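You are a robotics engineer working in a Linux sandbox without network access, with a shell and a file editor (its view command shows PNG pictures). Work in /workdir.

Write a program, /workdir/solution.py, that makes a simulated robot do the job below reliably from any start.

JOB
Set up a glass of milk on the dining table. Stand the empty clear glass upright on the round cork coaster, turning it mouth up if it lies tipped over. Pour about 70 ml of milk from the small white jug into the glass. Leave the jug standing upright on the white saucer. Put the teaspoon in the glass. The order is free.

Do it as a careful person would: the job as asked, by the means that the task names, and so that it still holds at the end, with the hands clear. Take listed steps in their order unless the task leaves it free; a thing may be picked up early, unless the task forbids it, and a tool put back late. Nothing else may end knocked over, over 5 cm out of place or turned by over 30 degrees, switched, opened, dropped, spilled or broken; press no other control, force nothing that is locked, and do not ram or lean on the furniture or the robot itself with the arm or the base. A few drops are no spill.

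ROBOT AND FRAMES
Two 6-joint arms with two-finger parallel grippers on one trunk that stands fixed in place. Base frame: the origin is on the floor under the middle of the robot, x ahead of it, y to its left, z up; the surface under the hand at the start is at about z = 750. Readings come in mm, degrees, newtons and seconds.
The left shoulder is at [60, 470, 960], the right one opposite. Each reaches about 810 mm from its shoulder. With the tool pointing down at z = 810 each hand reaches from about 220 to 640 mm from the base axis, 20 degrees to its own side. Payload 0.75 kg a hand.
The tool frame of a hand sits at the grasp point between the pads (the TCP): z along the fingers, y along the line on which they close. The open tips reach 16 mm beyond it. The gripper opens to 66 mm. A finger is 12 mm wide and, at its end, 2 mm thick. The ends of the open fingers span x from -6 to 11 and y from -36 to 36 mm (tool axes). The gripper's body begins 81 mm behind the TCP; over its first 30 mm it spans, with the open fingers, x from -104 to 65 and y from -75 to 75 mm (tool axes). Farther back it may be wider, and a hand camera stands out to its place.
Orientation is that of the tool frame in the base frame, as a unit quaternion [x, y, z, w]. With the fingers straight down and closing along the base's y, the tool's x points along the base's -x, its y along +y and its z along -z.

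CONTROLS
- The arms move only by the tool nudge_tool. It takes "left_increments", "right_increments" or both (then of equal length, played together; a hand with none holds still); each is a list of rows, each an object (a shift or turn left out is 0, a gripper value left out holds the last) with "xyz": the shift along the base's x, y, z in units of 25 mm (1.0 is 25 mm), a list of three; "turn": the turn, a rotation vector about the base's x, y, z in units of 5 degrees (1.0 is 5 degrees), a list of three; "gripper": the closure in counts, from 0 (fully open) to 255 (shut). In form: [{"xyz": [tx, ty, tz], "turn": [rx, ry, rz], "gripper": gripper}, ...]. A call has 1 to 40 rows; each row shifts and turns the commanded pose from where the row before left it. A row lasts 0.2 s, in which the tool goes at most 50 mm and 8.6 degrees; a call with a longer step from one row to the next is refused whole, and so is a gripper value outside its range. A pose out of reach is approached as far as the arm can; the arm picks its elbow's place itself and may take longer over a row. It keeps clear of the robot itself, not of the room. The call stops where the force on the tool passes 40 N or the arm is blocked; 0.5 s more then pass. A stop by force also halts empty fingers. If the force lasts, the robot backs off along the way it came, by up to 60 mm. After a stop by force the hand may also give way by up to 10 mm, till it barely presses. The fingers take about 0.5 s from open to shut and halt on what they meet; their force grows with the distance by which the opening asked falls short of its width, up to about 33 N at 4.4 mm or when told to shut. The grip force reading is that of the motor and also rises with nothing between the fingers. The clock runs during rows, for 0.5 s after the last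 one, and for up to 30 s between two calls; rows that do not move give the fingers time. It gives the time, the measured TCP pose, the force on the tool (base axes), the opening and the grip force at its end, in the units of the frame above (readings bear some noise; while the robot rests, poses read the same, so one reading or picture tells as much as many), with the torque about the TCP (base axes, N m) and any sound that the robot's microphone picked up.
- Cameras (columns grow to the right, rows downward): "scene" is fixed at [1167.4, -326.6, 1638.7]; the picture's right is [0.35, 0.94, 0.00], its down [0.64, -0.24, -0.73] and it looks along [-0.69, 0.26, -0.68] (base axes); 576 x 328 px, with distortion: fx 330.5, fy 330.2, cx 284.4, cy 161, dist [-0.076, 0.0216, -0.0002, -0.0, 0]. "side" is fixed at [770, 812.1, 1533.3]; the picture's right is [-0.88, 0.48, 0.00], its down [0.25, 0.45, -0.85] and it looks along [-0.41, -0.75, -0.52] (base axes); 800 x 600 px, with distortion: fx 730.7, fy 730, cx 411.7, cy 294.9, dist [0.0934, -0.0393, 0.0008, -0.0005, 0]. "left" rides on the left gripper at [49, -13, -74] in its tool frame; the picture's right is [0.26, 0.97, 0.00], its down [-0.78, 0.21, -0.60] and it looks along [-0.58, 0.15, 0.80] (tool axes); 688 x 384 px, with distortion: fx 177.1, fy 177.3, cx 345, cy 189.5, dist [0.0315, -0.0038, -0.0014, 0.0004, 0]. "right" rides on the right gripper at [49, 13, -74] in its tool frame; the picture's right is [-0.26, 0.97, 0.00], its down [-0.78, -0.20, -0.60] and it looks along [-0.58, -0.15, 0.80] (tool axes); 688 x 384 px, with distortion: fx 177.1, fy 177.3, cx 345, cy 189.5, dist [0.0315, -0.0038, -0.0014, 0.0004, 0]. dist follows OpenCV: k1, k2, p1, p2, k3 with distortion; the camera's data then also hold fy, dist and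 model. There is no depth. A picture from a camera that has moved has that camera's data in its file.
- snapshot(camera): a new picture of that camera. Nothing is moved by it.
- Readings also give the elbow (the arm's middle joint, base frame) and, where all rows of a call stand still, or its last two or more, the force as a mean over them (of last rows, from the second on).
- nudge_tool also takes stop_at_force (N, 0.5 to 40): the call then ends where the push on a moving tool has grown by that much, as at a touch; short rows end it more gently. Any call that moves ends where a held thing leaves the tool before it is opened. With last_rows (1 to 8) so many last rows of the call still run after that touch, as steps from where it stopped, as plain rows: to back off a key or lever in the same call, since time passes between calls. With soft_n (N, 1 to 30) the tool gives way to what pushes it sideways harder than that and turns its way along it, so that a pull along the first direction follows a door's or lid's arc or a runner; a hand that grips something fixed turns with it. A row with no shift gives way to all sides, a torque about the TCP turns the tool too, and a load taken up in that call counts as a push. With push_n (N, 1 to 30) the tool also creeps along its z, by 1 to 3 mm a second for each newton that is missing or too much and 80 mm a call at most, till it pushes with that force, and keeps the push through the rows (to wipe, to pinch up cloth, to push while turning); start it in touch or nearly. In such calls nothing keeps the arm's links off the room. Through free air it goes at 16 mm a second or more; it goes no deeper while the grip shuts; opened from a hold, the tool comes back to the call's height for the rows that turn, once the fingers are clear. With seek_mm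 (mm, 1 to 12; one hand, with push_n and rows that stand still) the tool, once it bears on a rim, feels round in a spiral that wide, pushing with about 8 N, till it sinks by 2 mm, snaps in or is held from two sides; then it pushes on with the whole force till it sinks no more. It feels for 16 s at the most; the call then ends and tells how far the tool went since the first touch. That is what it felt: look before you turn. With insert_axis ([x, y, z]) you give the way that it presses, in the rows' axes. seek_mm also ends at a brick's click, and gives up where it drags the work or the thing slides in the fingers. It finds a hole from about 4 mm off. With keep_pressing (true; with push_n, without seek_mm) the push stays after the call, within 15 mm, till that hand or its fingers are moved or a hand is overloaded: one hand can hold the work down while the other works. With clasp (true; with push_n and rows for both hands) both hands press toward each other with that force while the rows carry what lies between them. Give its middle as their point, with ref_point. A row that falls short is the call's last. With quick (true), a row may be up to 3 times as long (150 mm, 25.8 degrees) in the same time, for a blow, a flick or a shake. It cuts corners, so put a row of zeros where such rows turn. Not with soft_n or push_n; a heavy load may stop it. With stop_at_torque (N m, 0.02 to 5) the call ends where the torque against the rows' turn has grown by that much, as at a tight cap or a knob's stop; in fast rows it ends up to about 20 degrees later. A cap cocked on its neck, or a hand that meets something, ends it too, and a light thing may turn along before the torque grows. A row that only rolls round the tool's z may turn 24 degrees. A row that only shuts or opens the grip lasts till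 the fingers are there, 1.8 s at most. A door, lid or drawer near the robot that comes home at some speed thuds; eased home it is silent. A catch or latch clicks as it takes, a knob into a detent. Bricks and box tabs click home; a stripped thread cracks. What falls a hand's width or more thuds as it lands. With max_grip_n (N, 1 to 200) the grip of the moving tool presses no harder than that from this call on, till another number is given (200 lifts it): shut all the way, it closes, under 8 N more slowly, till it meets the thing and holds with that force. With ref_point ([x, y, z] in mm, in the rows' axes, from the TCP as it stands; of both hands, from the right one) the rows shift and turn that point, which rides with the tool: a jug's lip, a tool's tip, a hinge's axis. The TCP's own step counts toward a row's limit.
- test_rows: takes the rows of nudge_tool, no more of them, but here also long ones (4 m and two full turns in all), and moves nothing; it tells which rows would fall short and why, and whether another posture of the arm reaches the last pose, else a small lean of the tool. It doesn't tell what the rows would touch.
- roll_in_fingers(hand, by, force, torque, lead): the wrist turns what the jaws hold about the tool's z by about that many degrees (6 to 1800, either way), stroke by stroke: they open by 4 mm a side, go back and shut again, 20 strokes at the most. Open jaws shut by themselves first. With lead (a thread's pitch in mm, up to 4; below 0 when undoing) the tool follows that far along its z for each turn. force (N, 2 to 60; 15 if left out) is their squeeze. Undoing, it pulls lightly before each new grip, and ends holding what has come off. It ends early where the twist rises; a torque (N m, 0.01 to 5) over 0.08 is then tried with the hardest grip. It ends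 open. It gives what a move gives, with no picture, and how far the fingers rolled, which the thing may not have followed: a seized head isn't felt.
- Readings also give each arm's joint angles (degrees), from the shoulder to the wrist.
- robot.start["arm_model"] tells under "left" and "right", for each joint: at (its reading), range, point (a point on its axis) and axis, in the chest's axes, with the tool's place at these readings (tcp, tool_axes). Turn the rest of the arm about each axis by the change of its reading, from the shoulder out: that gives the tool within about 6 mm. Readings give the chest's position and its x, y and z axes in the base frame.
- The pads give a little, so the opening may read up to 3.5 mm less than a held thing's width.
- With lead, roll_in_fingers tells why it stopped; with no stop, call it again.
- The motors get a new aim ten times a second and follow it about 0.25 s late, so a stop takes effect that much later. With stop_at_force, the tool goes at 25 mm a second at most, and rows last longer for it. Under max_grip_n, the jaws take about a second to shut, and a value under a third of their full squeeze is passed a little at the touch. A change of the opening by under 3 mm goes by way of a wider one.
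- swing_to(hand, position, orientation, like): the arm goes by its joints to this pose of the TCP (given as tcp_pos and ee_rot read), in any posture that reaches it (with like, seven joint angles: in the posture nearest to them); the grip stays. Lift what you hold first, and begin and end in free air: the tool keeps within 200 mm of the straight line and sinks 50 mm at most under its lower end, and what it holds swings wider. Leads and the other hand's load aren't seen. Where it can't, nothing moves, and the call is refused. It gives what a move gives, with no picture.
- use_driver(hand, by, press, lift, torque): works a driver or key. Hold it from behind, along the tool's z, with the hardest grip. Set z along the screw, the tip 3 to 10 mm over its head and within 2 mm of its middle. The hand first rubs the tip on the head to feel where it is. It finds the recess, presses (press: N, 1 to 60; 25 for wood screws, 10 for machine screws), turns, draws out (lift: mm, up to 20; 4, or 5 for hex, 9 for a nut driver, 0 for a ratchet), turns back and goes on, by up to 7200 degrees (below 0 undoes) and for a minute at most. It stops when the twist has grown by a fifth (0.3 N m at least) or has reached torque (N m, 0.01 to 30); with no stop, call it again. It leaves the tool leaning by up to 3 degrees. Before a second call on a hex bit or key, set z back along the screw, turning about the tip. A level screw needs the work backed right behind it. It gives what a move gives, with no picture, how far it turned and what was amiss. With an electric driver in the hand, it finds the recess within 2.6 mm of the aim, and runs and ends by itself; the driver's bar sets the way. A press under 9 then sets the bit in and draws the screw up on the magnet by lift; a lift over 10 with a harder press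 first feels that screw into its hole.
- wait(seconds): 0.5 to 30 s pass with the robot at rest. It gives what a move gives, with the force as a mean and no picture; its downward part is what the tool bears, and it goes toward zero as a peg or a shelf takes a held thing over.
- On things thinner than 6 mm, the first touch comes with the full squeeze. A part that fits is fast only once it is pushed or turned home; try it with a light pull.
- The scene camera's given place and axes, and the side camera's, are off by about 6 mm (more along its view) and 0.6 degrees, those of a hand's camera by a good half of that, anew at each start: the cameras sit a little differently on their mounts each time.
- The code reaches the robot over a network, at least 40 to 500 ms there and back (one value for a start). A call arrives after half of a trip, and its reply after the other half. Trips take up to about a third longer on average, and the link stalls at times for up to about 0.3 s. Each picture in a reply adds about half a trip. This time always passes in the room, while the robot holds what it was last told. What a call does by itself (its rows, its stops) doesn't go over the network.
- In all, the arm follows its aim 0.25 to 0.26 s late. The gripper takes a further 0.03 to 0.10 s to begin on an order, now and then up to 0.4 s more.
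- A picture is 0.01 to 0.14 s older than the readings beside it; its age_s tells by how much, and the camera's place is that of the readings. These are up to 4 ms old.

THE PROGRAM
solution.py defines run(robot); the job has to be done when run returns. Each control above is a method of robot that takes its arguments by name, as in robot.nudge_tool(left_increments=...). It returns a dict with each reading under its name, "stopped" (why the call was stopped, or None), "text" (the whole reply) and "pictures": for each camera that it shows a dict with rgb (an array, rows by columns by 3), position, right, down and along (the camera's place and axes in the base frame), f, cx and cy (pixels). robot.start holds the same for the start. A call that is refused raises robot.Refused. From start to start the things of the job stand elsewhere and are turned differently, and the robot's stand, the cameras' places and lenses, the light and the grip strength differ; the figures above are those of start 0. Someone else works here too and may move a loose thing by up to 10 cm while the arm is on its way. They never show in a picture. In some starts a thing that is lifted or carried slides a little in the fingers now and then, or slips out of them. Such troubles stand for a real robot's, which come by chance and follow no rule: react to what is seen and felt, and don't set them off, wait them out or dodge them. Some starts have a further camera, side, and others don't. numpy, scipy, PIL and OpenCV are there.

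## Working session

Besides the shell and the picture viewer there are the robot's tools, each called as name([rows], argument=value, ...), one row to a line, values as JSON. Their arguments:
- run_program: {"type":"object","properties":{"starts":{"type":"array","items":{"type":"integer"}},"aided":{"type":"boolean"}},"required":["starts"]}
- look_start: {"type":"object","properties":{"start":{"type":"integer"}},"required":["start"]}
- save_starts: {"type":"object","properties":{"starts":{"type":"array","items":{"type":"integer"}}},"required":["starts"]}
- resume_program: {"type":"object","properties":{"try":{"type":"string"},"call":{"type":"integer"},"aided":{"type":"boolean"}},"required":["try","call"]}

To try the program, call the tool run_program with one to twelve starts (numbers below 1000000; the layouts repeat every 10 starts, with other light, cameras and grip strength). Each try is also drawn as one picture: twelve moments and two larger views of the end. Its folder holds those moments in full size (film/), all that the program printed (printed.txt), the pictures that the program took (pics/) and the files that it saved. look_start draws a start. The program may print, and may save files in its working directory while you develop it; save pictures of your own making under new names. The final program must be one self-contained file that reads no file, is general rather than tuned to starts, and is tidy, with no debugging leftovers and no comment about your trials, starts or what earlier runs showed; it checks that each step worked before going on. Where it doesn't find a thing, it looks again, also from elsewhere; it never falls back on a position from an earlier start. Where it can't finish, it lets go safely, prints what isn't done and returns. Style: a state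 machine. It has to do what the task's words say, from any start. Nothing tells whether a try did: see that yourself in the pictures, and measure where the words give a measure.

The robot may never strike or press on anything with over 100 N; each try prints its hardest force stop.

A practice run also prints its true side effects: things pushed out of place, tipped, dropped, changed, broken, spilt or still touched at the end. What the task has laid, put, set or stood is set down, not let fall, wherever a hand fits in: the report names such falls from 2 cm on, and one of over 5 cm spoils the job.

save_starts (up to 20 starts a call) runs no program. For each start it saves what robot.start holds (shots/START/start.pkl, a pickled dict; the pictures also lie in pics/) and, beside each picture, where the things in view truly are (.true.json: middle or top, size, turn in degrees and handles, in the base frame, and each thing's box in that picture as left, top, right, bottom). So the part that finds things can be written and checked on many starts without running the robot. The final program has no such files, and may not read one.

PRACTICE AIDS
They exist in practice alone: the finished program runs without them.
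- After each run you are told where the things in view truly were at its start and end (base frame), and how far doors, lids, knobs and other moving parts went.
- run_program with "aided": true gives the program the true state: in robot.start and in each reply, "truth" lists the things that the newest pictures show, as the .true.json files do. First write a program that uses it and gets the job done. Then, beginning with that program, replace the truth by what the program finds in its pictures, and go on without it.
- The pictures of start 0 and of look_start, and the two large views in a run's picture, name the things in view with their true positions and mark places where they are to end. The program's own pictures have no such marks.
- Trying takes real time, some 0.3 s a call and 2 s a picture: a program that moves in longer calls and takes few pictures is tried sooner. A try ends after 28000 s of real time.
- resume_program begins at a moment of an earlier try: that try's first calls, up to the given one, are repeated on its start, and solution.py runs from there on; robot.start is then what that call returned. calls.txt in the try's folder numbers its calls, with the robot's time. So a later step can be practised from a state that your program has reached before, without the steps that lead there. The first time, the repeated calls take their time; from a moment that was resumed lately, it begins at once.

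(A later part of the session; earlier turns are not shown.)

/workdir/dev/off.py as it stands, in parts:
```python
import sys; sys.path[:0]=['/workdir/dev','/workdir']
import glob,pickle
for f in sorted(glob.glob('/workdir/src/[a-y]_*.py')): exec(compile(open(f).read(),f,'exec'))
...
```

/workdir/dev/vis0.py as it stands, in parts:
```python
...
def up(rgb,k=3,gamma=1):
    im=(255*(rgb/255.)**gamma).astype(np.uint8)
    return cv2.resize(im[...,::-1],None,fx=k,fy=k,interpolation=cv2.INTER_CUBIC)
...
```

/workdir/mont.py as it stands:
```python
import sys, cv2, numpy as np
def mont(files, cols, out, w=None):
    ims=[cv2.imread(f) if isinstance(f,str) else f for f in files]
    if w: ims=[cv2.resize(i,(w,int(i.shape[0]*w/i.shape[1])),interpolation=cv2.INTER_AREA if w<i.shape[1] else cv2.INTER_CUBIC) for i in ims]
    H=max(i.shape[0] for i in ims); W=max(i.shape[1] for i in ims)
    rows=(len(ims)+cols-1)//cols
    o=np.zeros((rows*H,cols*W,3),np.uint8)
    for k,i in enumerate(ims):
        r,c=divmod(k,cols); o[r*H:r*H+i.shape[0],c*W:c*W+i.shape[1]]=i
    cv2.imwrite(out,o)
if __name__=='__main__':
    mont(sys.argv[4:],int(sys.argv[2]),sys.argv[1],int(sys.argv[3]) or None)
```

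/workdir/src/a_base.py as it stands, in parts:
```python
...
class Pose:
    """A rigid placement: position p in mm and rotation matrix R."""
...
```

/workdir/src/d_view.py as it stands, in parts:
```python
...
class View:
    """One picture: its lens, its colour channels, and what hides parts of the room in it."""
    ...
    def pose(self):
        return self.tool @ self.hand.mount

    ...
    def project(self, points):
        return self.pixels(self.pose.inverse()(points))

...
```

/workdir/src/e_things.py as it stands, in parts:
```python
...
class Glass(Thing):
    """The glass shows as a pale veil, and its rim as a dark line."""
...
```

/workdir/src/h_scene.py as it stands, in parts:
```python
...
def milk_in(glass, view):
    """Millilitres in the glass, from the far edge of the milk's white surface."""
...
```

View /workdir/start0/pics/000_side.png

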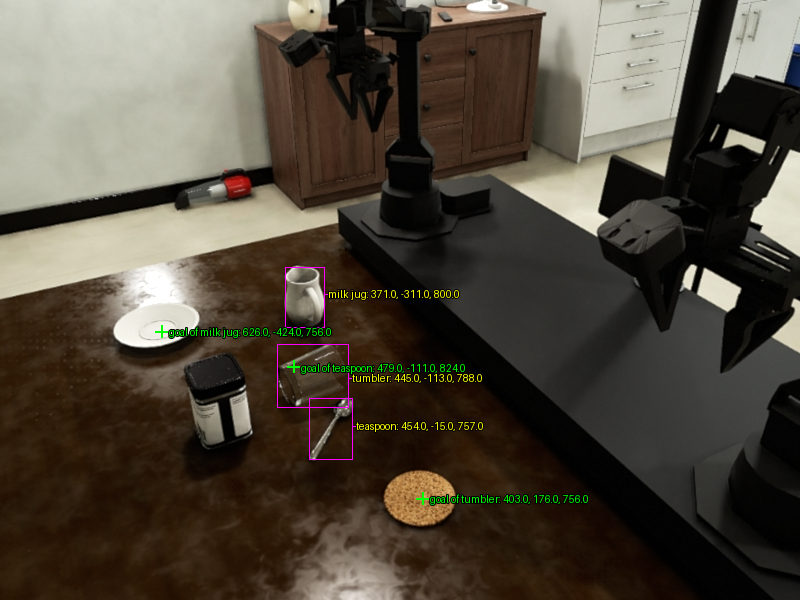

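```bash
cd /workdir; cat dev/e6.py; echo -----; cat dev/e7.py; echo ----; cat dev/t12.py; echo; head -c 9000 runs/009_start6/notes.txt
```

```text
def experiment(x):
    L,R=x.L,x.R
    for h in (L,R):
        x.cal(h)
    for p,Rm in (([380,-330,1050],pointing(-60,10)),([380,-200,1000],pointing(0,0)),([400,-250,980],pointing(40,30,90))):
        x.swing(R,Pose(p,Rm),0); x.look(R,'survey')
    for p,Rm in (([380,200,1050],pointing(-60,0)),([380,100,1000],pointing(-40,10)),([400,150,980],pointing(-60,30,-90))):
        x.swing(L,Pose(p,Rm),0); x.look(L,'survey')
    x.swing(L,Pose([400,230,900],pointing(-90,50,0)),0); x.look(L)
    def grasp(back=0,pitch=20):
        G=x.glass.pose; hd=heading(-G.R[:,2]); wall=G([-GLASS_RIM+2,0,92-22]); Rm=pointing(hd,90-pitch,-90)
        return Pose(wall-(16+back)*Rm[:,2]-3*Rm[:,0],Rm)
    x.swing(R,grasp(70).shifted([0,0,110])); x.look(R,'pre'); x.glide(R,grasp(70)); x.look(R,'pre'); R.grip(30)
    x.glide(R,grasp(40)); x.look(R,'pre'); x.glide(R,grasp(20),step=6); x.glide(R,grasp(0),step=6); x.look(R,'at'); x.show('tumbler',x.glass)
    R.grip(0); x.fin(R,0); x.take(R,x.glass); x.B.restart(x.glass,[3,3,3,8,8,8]); x.look(R,'held'); x.show('tumbler',x.glass); x.r.note(x.glass.place.p,x.glass.place.R)
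    x.glide(R,R.true_pose(R.wanted).shifted([-10,0,40]),step=6); x.B.restart(x.glass,[4,4,4,8,8,8]); x.look(R,'held'); x.show('tumbler',x.glass); x.r.note(x.glass.place.p,x.glass.place.R.round(3).tolist())
    def upright(p,hd):
        G=x.glass.pose; ax=G.R[:,2]; v=np.cross(ax,UP); v=unit(v)*np.degrees(np.arccos(ax[2])); T=R.pose.turned(v); T=T.turned([0,0,hd]); return T.shifted(p-(T@x.glass.place).p)
    x.glide(R,upright(np.array([400,-60,800.]),0),step=10,angle=4); x.B.restart(x.glass,[3,3,3,3,3,3]); x.look(R,'held'); x.show('tumbler',x.glass); x.r.note(x.glass.place.p,x.glass.place.R.round(3).tolist())
    x.glide(R,upright(x.coaster.pose.p+[0,0,30],0),step=10); x.look(R,'held'); x.show('tumbler',x.glass)
    x.glide(R,upright(x.coaster.pose.p+[0,0,16],0),step=4); x.lower(R,x.glass,756); x.look(R,'down'); x.show('tumbler',x.glass)
    x.rest=756; x.drop(x.glass); R.grip(24); x.fin(R,0); x.look(R,'open'); x.show('tumbler',x.glass); R.wanted=R.q
    x.glide(R,R.pose.shifted([0,0,45]),3,step=6); x.look(R); R.grip(66)
    x.glide(R,R.pose.shifted([-30,-60,50]),0); x.look(R,'up')
    c=x.glass.pose.p
    x.swing(R,Pose([350,-300,1000],pointing(0,0)),0)
    Rm=pointing(-70,55); x.swing(L,Pose(c+[0,0,70]-150*Rm[:,2]-20*Rm[:,0],Rm),0); x.look(L,'up')
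    import os; depth={'6':24,'16':32}.get(os.getcwd().split('start')[-1],28)
    def hold(psi,side):
        Rm=pointing(psi+180,5,side*90); return Pose(29*towards(psi)+[0,0,99-depth]-16*Rm[:,2]-3*Rm[:,0],Rm)
    def pour(tilt,back=14,up=22):
        Rm=rot_z(10)@rot_y(-tilt); return Pose(x.glass.pose([0,0,92+up])+back*towards(10)-Rm@JUG_LIP,Rm)
    def score(o):
        G=hold(*o); Q=[R.solve(J@G) for J in (x.jug.pose,pour(35,50,35),pour(50),pour(65),pour(80))]
        return min(R.slack(q) for q in Q) if np.abs(np.diff(Q[1:],axis=0)).max()<90 else -99
    o=max(itertools.product((42,-42),(1,-1)),key=score); x.r.note(o,score(o),depth)
    def jg(up=0): G=x.jug.pose@hold(*o); return G.shifted(-up*G.R[:,2])
    x.swing(R,jg(80)); x.look(R,'jug'); R.grip(28); x.glide(R,jg(45)); x.look(R,'jug'); x.glide(R,jg(22),step=6); x.glide(R,jg(0),step=6); x.look(R,'jug'); x.show('milk jug',x.jug)
    def held(s=2): x.B.restart(x.jug,[s,s,s,s,s,s]); x.look(R,'held'); x.show('milk jug',x.jug); x.r.note(x.jug.place.p,turn_vector(x.jug.place.R@g0.R.T))
    R.grip(0); x.fin(R,0); x.take(R,x.jug); g0=x.jug.place; held(3)
    x.glide(R,R.true_pose(R.wanted).shifted([0,0,25]),step=5); held(3)
    def carry(J,**kw): x.glide(R,J@x.jug.place.inverse(),**kw)
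    J=Pose([400,-170,790],rot_z(10)); x.swing(R,J@x.jug.place.inverse()); held()
    carry(pour(25,70,25).shifted([-20,-70,0]),step=8,angle=2); held()
    carry(pour(35,50,35),step=8,angle=2); held(); x.look(L,'pour')
    carry(pour(40,14,35),step=5,angle=2); held(); x.look(L,'pour')
    for t in range(44,80,3):
        carry(pour(t,14,max(22,35-(t-40)*.7)),step=3,angle=1,within=2.5); x.r.wait(seconds=2); x.look(L,'pour'); held(1); x.r.note('tilt',t,{k:v for k,v in x.r.true('tumbler').items() if k not in('name','size','yaw','foot_top_z')})
    carry(pour(40,14,35),step=5,angle=3); x.look(L,'pour')
    carry(pour(35,50,35),step=8,angle=2); carry(pour(25,70,25).shifted([-20,-70,0]),step=8,angle=2); carry(J); held()
    S=Pose(x.saucer.pose.p+[0,0,35],rot_z(10)); x.swing(R,Pose([400,-240,790],rot_z(10))@x.jug.place.inverse()); carry(S); held()
    carry(Pose(x.saucer.pose.p+[0,0,14],rot_z(10)),step=4); x.lower(R,x.jug,756,12); x.look(R,'down'); x.show('milk jug',x.jug)
    x.rest=756; x.drop(x.jug); R.grip(28); x.fin(R,0); x.look(R,'open'); x.show('milk jug',x.jug); R.wanted=R.q
    x.glide(R,jg(60),step=6); x.look(R); x.show('milk jug',x.jug); x.look(L,'pour')
-----
def experiment(x):
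    for h in (x.R,x.L):
        x.cal(h)
    for h in (x.R,x.L):
        for px,py,pz,yaw,lean in ((380,220,1080,30,0),(300,120,1020,30,0),(460,220,1000,-30,0),(480,300,1000,60,15),(300,340,1000,60,0)):
            x.swing(h,Pose([px,-py*h.sign,pz],pointing(yaw*h.sign,lean)),0); x.r.tag='survey'; h.photograph(x.B)
----
exec(open('/workdir/dev/t10.py').read().split("if __name__")[0].replace("print(","(lambda *a,**k:0)("))
acc=0; Z=np.arange(2,22,1); Rr=np.arange(27,36,.5); acc2=0
for n in range(40,50):
    V,T,tp,B=replay(f'010_start{n}',each); t=T[5]; T[3].place=tp['tea tin']; known=T[:4]
    for v in V: v.mask(known)
    s,pose=examine(V,t,tp['glass'].shifted([-4,2,0]),known)
    for v in V:
        f=Sighting(v,{t:pose},np.diag(np.r_[np.zeros(6), t.freedom(pose, 3, 3)] ** 2),known)
        if f.support[t]<.55 or f.count[t]<60: continue
        P=f.pose(t); rel=v.pose.inverse()@P; S=np.zeros((len(Z),len(Rr)))
        for i,z in enumerate(Z):
            for j,r in enumerate(Rr):
                X,N=v.silhouette([ring(r,z,48)],rel,1.); ok=v.shows(rel(X))&(P(X)[:,2]>785)
                if ok.sum()>3: S[i,j]=np.clip(v.edges('line',v.pixels(rel(X[ok])),N[ok],3)[2],-.15,.15).mean()
        acc=acc+S
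print('     ',Rr); 
for z,a in zip(Z,acc): print('%3d'%z,np.round(a*10).astype(int))

[0 0s] swing left [  0.  -22.8 105.3   0.   47.4   0. ] 33.411590517050186
[1 2s]    left err [-0.1  0.8 -5.1 -0.1  1.  -0. ] -> 0 [-0.1  0.8 -5.1 -0.1  1.  -0. ] bias [-0.1 -0.3 -0.2  0.4 -0.4 -0.4] w 66.0 0.1
[5 6s] mount [-2.8  0.8  5.4  0.1  0.   0.2] 0.8695652173913043
[5 6s] swing right [  0.  -22.8 105.3   0.   47.4   0. ] 33.411590517050186
[6 9s]    right err [-0.9 -1.  -1.7  0.7  0.8  0.6] -> 0 [-0.9 -1.  -1.7  0.7  0.8  0.6] bias [ 1.  -0.2  0.2 -2.3 -0.9  2. ] w 65.9 0.0
[10 13s] mount [ 4.4  2.7 -4.8 -0.3  0.3 -0.5] 0.8623188405797102
[10 13s] swing right [ 29.3  -2.4  95.3 -10.   87.   89.9] 33.98742737569296
[11 16s]    right err [ 1.2 -2.9  1.2 -2.  -2.3 -0.4] -> 0 [ 1.2 -2.9  1.2 -2.  -2.3 -0.4] bias [-0.1  0.4 -0.6  0.6 -0.   0.2] w 65.7 0.1
[12 16s] look 1 survey right [ 2.5  4.9  1.4 -1.2 -1.9  1.3] saucer 90 1.00 jug 127 0.87
[12 16s] swing right [38.9 12.6 85.1  1.5 84.  39.9] 37.03433464383161
[13 20s]    right err [-1.4  0.5 -3.1  0.6  0.5 -0.3] -> 0 [-1.4  0.5 -3.1  0.6  0.5 -0.3] bias [ 0.1  0.5 -1.3 -0.2  0.6  0.2] w 65.7 0.1
[14 20s] look 2 survey right [ 2.5 -1.2 -2.   0.1 -0.5 -0.1] saucer 81 1.00 coaster 68 0.97 jug 206 0.99 glass 65 0.80 tin 38 0.58
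[14 20s] swing right [ 29.1  -6.1 117.6  10.5  40.8  74. ] 26.793230111173663
[15 22s]    right err [ 1.   1.   0.8 -0.8  0.1 -0.1] -> 0 [ 1.   1.   0.8 -0.8  0.1 -0.1] bias [-0.3  0.1 -0.5  1.2 -0.2 -1.1] w 65.7 0.1
[16 22s] look 3 survey right [-1.  -1.5  1.2  0.  -0.1  0.4] saucer 90 1.00 jug 184 0.88 glass 94 0.60 spoon 3 1.00 tin 111 0.71
[16 22s] swing left [-40.2  11.5  76.9  -0.   91.5  19.8] 29.459500197610424
[17 26s]    left err [ 1.  -0.  -3.4 -0.  -0.5  0.3] -> 0 [ 1.  -0.  -3.4 -0.  -0.5  0.3] bias [-0.1 -0.2 -1.1  0.1  0.7 -0.1] w 65.8 0.2
[18 26s] look 4 survey left [-2.3 -0.9 -3.8  0.8 -0.7 -0.8] saucer 50 1.00 coaster 24 0.54 glass 55 0.67 spoon 50 0.98 tin 63 0.57
[18 26s] swing left [-49.   19.4  74.8   0.5  75.7 -10. ] 44.891724154937094
[19 28s]    left err [-0.2 -0.6 -1.7  0.8  0.4 -0.2] -> 0 [-0.2 -0.6 -1.7  0.8  0.4 -0.2] bias [ 0.1 -0.9 -0.2 -0.1 -0.4 -0.1] w 65.8 0.1
[20 28s] look 5 survey left [ 4.3  1.1  0.8  0.2  0.5 -0. ] saucer 21 1.00 coaster 101 0.79 glass 40 0.50 spoon 53 0.96 tin 73 0.66
[20 28s] swing left [-39.    4.8 104.6 -15.9  42.2 -60.8] 28.16066189241635
[21 31s]    left err [-0.5  0.1  1.6  0.5 -0.5  0.4] -> 0 [-0.5  0.1  1.6  0.5 -0.5  0.4] bias [ 0.5 -0.6 -0.2 -1.7 -0.3  1.5] w 65.8 0.1
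[22 31s] look 6 survey left [-0.6 -0.3 -0.2  0.1 -0.5 -0.1] saucer 29 1.00 coaster 41 0.98 glass 69 0.52 spoon 61 1.00 tin 111 0.68
[22 31s] swing left [-14.2  14.5 118.5 -65.5  54.9 119. ] 40.94387984844897
[23 36s]    left err [ 4.2  2.   2.9 -1.2 -0.6  0.8] -> 0 [ 4.2  2.   2.9 -1.2 -0.6  0.8] bias [-0.2 -0.6 -0.3 -0.2 -0.5  0.2] w 65.8 0.2
[24 36s] look 7  left [ 1.5 -1.4  2.4 -0.6 -0.3  0.1] saucer 36 0.75 coaster 65 0.17 jug 53 0.26 glass 60 0.48 spoon 91 0.86 tin 54 0.33
[24 36s] swing right [ 70.9  23.  104.1 -82.2  66.1  32.4] 43.03310046527446
[27 44s]    right err [-0.8 -5.7 -7.3 -1.   2.5  0.1] -> 2 [ 0.5  0.9  0.7 -0.1 -0.2  0. ] bias [-0.   0.5 -1.1 -0.5  1.   1. ] w 65.7 0.1
[28 44s] look 8 pre right [-5.   3.  -1.8  0.4 -0.5 -0.3] coaster 52 0.94 glass 200 0.57 spoon 15 0.87 tin 117 0.37
[33 50s]    right err [-0.8 -1.3  0.9  0.4 -0.1  0.2] -> 4 [ 0.6  0.2  0.3 -0.2 -0.2  0. ] bias [ 0.1  0.6 -1.7 -0.2  1.3  0.6] w 65.7 0.1
[34 50s] look 9 pre right [-1.7  0.5 -2.4 -0.1 -0.4 -0.2] glass 155 0.70 spoon 48 0.52 tin 117 0.14
[37 54s]    right err [-0.2 -1.  -0.3  0.1  0.  -0.1] -> 1 [ 0.4  0.8 -0.2 -0.2 -0.   0.1] bias [ 0.1  0.5 -1.6 -0.2  1.3  0.7] w 30.4 0.1
[38 54s] look 10 pre right [ 0.8 -0.4 -0.5 -0.1 -0.2 -0.3] glass 177 0.68 spoon 11 0.55 tin 130 0.13
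[42 58s]    right err [-1.1 -0.2  0.2  0.1  0.   0.2] -> 3 [ 0.2 -0.   0.1  0.  -0.  -0.2] bias [ 0.2  0.3 -1.8 -0.1  1.5  0.4] w 30.4 0.1
[44 60s]    right err [-0.9 -0.1  1.6  0.2 -0.2 -0.2] -> 1 [ 0.3  0.1 -0.   0.   0.   0.3] bias [ 0.1  0.6 -2.2  0.2  1.5  0.1] w 30.4 0.0
[45 60s] look 11 at right [ 0.8 -0.7 -0.5  0.  -0.2 -0.3] glass 219 0.68 spoon 14 0.07 tin 152 0.13
[45 60s]    TRUE tumbler [479.0, -86.0, 788.0] yaw 82.0 tilt 87 | est [479.6 -84.7 786.3] yaw -179.1 tilt 87.2
[46 62s]    right err [ 6.   0.2  3.4 -0.  -0.7  0.2] -> 0 [ 6.   0.2  3.4 -0.  -0.7  0.2] bias [ 0.1  0.6 -2.2  0.2  1.5  0.1] w 5.2 32.8
[47 62s] look 12 held right [ 0.1 -0.6 -0.2 -0.   0.  -0. ] coaster 61 0.69 glass 206 0.60 tin 154 0.21
[47 62s]    TRUE tumbler [482.0, -86.0, 791.0] yaw 67.0 tilt 80 | est [482.8 -88.3 790.2] yaw -167.4 tilt 78.7
[47 62s] [ 5.9 24.3 89.5] [[ 0.   1.  -0. ]
 [ 1.  -0.   0.1]
 [ 0.1 -0.  -1. ]]
[49 65s]    right err [ 0.2 -1.  -6.7 -0.5  0.7 -0.1] -> 1 [-0.   0.1 -0.6 -0.2  0.2  0. ] bias [ 0.3 -0.1 -1.9 -0.4  1.9  0.7] w 3.9 33.4
[50 65s] look 13 held right [ 0.1 -0.6  0.6  0.6  0.2  0. ] coaster 128 0.72 glass 222 0.47 spoon 17 0.41 tin 141 0.24
[50 65s]    TRUE tumbler [460.0, -86.0, 825.0] yaw 54.0 tilt 72 | est [460.7 -91.4 826.8] yaw 178.7 tilt 73.2
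[50 65s] [11.6 29.6 84.5] [[-0.005, 0.996, -0.092], [0.998, 0.011, 0.062], [0.062, -0.091, -0.994]]
[56 74s]    right err [-5.2 -4.1 -3.6 -1.1  1.7 -0.1] -> 5 [ 0.6 -0.7  0.9  0.3 -0.  -0.2] bias [ 0.4 -1.1 -1.6 -1.2  0.3  1. ] w 3.9 32.8
[57 74s] look 14 held right [-1.2 -1.4 -0.3 -0.1 -0.8  0.4] coaster 102 0.35 glass 209 0.41 spoon 15 0.87 tin 211 0.84
[57 74s]    TRUE tumbler [398.0, -58.0, 844.0] yaw 18.0 tilt 4 | est [400.7 -57.1 846.8] yaw 177.3 tilt 0.5
[57 74s] [ 6.5 31.2 85.1] [[0.002, 0.995, -0.096], [0.999, 0.002, 0.043], [0.043, -0.096, -0.994]]
[59 77s]    right err [-1.1 -1.2  5.   0.1 -0.4 -0. ] -> 1 [-0.4  0.2  0.5 -0.2 -0.  -0. ] bias [ 0.3 -0.2 -2.3 -0.9  0.2  0.7] w 3.9 33.2
[60 77s] look 15 held right [ 1.6  1.7 -2.5  0.4 -0.2 -0.4] coaster 140 0.64 glass 210 0.34 spoon 52 0.96 tin 94 0.83
[60 77s]    TRUE tumbler [339.0, 4.0, 823.0] yaw 18.0 tilt 4 | est [343.3   7.3 824.5] yaw 176.6 tilt 0.3
[62 79s]    right err [ 1.9  1.9 -0.1  0.3 -0.3 -0.4] -> 1 [-0.7 -0.6 -0.2 -0.2  0.3  0. ] bias [ 0.3 -0.6 -1.7 -0.9  0.1  0.4] w 3.4 33.1
[63 80s]     down low 4.0 lag -3.1 [-1.4 -0.8 -3.1  0.1  0.4  0.2] [-2.0, -1.6, 2.0]
[64 81s]     down low 3.9 lag -0.1 [-1.2 -0.9 -0.1  0.1  0.2  0.2] [-6.9, -9.0, 3.2]
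[65 82s]     down low 3.6 lag 2.6 [-0.6 -0.7  2.6  0.1  0.1  0.2] [-2.5, -3.4, 6.1]
[66 82s]     down low 2.8 lag 5.1 [ 0.3  0.5  5.1  0.4 -0.1  0.2] [1.7, 2.7, 6.6]
[67 83s]     down low 2.1 lag 7.7 [ 0.9  1.5  7.7  0.7 -0.3  0.1] [0.2, 0.8, 9.4]
[68 83s] look 16 down right [-0.1  0.1  0.8  0.1  0.2 -0. ] coaster 140 0.86 glass 212 0.25 spoon 47 0.87 tin 34 0.59
[68 83s]    TRUE tumbler [337.0, 2.0, 803.0] yaw 14.0 tilt 2 | est [342.3   6.  806.1] yaw 176.8 tilt 0.9
[69 85s]    right err [ 0.2  0.7  2.9  0.6 -0.2  0.1] -> 0 [ 0.2  0.7  2.9  0.6 -0.2  0.1] bias [ 0.3 -0.6 -1.7 -0.9  0.1  0.4] w 24.9 0.2
[70 85s] look 17 open right [ 0.7  0.2 -0.   0.2  0.  -0.1] coaster 138 0.83 glass 227 0.52 spoon 44 0.89 tin 27 0.59
[70 85s]    TRUE tumbler [336.0, 4.0, 802.0] yaw 14.0 tilt 0 | est [340.3   4.6 802. ] yaw 176.8 tilt 0.0
[71 87s]    right err [-0.2 -0.  -1.   0.3  0.4  0. ] -> 0 [-0.2 -0.  -1.   0.3  0.4  0. ] bias [ 0.3 -0.6 -2.  -1.4  0.4  0.7] w 24.9 0.1
[72 87s] look 18  right [-0.3 -0.1 -0.8 -0.  -0.2  0.1] coaster 127 0.84 glass 180 0.58 spoon 55 0.93 tin 111 0.87
[74 92s]    right err [ 3.5  3.1  5.6  0.2 -0.5 -0.3] -> 0 [ 3.5  3.1  5.6  0.2 -0.5 -0.3] bias [ 0.3 -0.9 -0.3 -1.1 -0.4  0.3] w 65.7 0.1
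[75 92s] look 19 up right [-0.9  0.3  0.2 -0.1 -0.1  0.1] saucer 21 1.00 coaster 82 0.88 glass 125 0.38 spoon 20 1.00 tin 171 0.80
[75 92s] swing right [ 28.7  -3.5 105.5   2.   80.2  29.3] 40.77715571677058
[76 96s]    right err [ 0.2 -3.3  5.3 -0.1 -1.7  0.4] -> 0 [ 0.2 -3.3  5.3 -0.1 -1.7  0.4] bias [ 0.2  0.5 -0.8 -0.2  0.2  0.5] w 65.7 0.1
[76 96s] swing left [ -47.9    1.3  134.4 -112.7   19.9  126.3] 5.931341293283712
[77 98s]    left err [-0.6  1.7  0.4 -0.1 -0.2 -0.1] -> 0 [-0.6  1.7  0.4 -0.1 -0.2 -0.1] bias [-0.4 -0.3 -0.7  0.1 -0.7 -0.4] w 65.8 0.0
[78 98s] look 20 up left [ 1.6 -0.7 -0.1  0.1  0.4 -0.1] saucer 46 1.00 coaster 66 0.77 jug 66 0.64 glass 153 0.58 spoon 138 0.78 tin 62 0.31
[78 98s] (-42, 1) 25.869370388002316 24
[78 98s] swing right [  31.7   12.2  101.4   -2.8   73.3 -122.4] 43.631760919752395
[80 105s]    right err [-1.8 -0.7 -2.2 -1.2  2.1 -0.5] -> 1 [ 0.4  0.6 -1.1  0.   0.1  0.6] bias [ 0.3 -1.1  0.6 -0.4 -2.2  0.7] w 65.7 0.0
[81 105s] look 21 jug right [-0.1  0.  -1.7 -0.6  0.3  0.3] saucer 92 1.00 jug 238 0.89 spoon 56 0.88 tin 68 0.78
[87 111s]    right err [-1.1 -0.3  3.3  0.1 -0.3 -0.2] -> 4 [-0.4 -0.1  0.6 -0.   0.1 -0.1] bias [ 0.3 -0.7  0.3 -0.7 -2.1  0.4] w 27.9 0.0
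[88 111s] look 22 jug right [-0.3 -0.1 -0.2 -0.1 -0.   0.1] saucer 101 1.00 jug 264 0.92 spoon 31 0.87 tin 40 0.78
[94 117s]    right err [-0.1  1.2  2.3 -0.  -0.3  0.4] -> 5 [ 0.8  0.   0.7  0.1 -0.2  0.1] bias [ 0.2 -0.6  0.3 -0.5 -2.1  0.8] w 27.9 0.0
[96 119s]    r
```

```bash
cd /workdir; sed -i 's/^import glob,pickle/import glob,pickle,time/' dev/off.py; cat > dev/t13.py <<'EOF'
exec(open('/workdir/dev/off.py').read())
L=pickle.load(open('/workdir/runs/009_start6/log.pkl','rb'))
class H: pass
ims=[]
for tag,r,c in L[1:]:
    if c['call']=='snapshot' and tag=='pour' and c['kw']['camera']=='left':
        h=H(); h.pose=Pose(*c['tool']); h.mount=Pose(*c['mount']); h.width=66
        v=View(r['pictures']['left'],h); g=Glass(); g.place=Pose(*c['poses']['glass']); j=Pose(*c['poses']['jug'])
        print('tilt %.1f'%j.tilt,'ml %.1f'%milk_in(g,v),g.pose.p,[ {k:t[k] for k in t if k not in('name','size','yaw','centre','box')} for t in r['truth'] if t['name']=='tumbler'])
        px=v.project(g.centre); im=up(v.rgb,4,.7); x,y=(px*4).astype(int); ims.append(im[max(y-260,0):y+200,max(x-200,0):x+200])
print(ims[0].shape)
cv2.imwrite('/workdir/viz/a.png',np.vstack([np.hstack(ims[k:k+4]) for k in (6,10,14)]))
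EOF
python dev/t13.py; grep -n "tilt [0-9]* {" runs/009_start6/notes.txt | tail -3; tail -30 runs/009_start6/printed.txt
```

```text
tilt 34.7 ml 0.0 [339.93   4.76 756.  ] [{'tilt': 0, 'foot_top_z': [756.0, 848.0]}]
tilt 39.5 ml 0.0 [339.77   4.84 756.  ] [{'tilt': 0, 'foot_top_z': [756.0, 848.0]}]
tilt 44.1 ml 0.0 [339.77   4.91 756.  ] [{'tilt': 0, 'foot_top_z': [756.0, 848.0]}]
tilt 47.3 ml 0.0 [339.75   5.02 756.  ] [{'tilt': 0, 'foot_top_z': [756.0, 848.0]}]
tilt 50.4 ml 0.0 [339.72   5.08 756.  ] [{'tilt': 0, 'foot_top_z': [756.0, 848.0]}]
tilt 52.9 ml 0.0 [339.68   5.09 756.  ] [{'tilt': 0, 'foot_top_z': [756.0, 848.0]}]
tilt 55.9 ml 0.0 [339.65   5.07 756.  ] [{'tilt': 0, 'foot_top_z': [756.0, 848.0]}]
tilt 59.1 ml 16.2 [339.65   5.08 756.  ] [{'tilt': 0, 'foot_top_z': [756.0, 848.0]}]
tilt 62.0 ml 41.0 [339.66   5.14 756.  ] [{'tilt': 0, 'foot_top_z': [756.0, 848.0]}]
tilt 65.2 ml 56.9 [339.67   5.18 756.  ] [{'tilt': 0, 'foot_top_z': [756.0, 848.0]}]
tilt 68.0 ml 68.8 [339.71   5.23 756.  ] [{'tilt': 0, 'foot_top_z': [756.0, 848.0]}]
tilt 71.1 ml 78.3 [339.71   5.3  756.  ] [{'tilt': 0, 'foot_top_z': [756.0, 848.0]}]
tilt 74.4 ml 90.4 [339.71   5.31 756.  ] [{'tilt': 0, 'foot_top_z': [756.0, 848.0]}]
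tilt 77.0 ml 97.4 [339.67   5.3  756.  ] [{'tilt': 0, 'foot_top_z': [756.0, 848.0]}]
tilt 39.8 ml 96.5 [339.63   5.29 756.  ] [{'tilt': 0, 'foot_top_z': [756.0, 848.0]}]
tilt 0.0 ml 96.5 [340.3    5.65 756.  ] [{'tilt': 0, 'foot_top_z': [756.0, 848.0]}]
(460, 400, 3)
172:[160 188s] tilt 71 {'centre': [336.0, 4.0, 802.0], 'tilt': 0}
178:[164 193s] tilt 74 {'centre': [336.0, 4.0, 802.0], 'tilt': 0}
184:[168 197s] tilt 77 {'centre': [336.0, 4.0, 802.0], 'tilt': 0}Traceback (most recent call last):
  File "/workdir/dev/t13.py", line 12, in <module>
    cv2.imwrite('/workdir/viz/a.png',np.vstack([np.hstack(ims[k:k+4]) for k in (6,10,14)]))
                                                ~~~~~~~~~^^^^^^^^^^^^
    return _nx.concatenate(arrs, 1, dtype=dtype, casting=casting)
           ~~~~~~~~~~~~~~~^^^^^^^^^^^^^^^^^^^^^^^^^^^^^^^^^^^^^^^
ValueError: all the input array dimensions except for the concatenation axis must match exactly, but along dimension 0, the array at index 0 has size 454 and the array at index 1 has size 452
```

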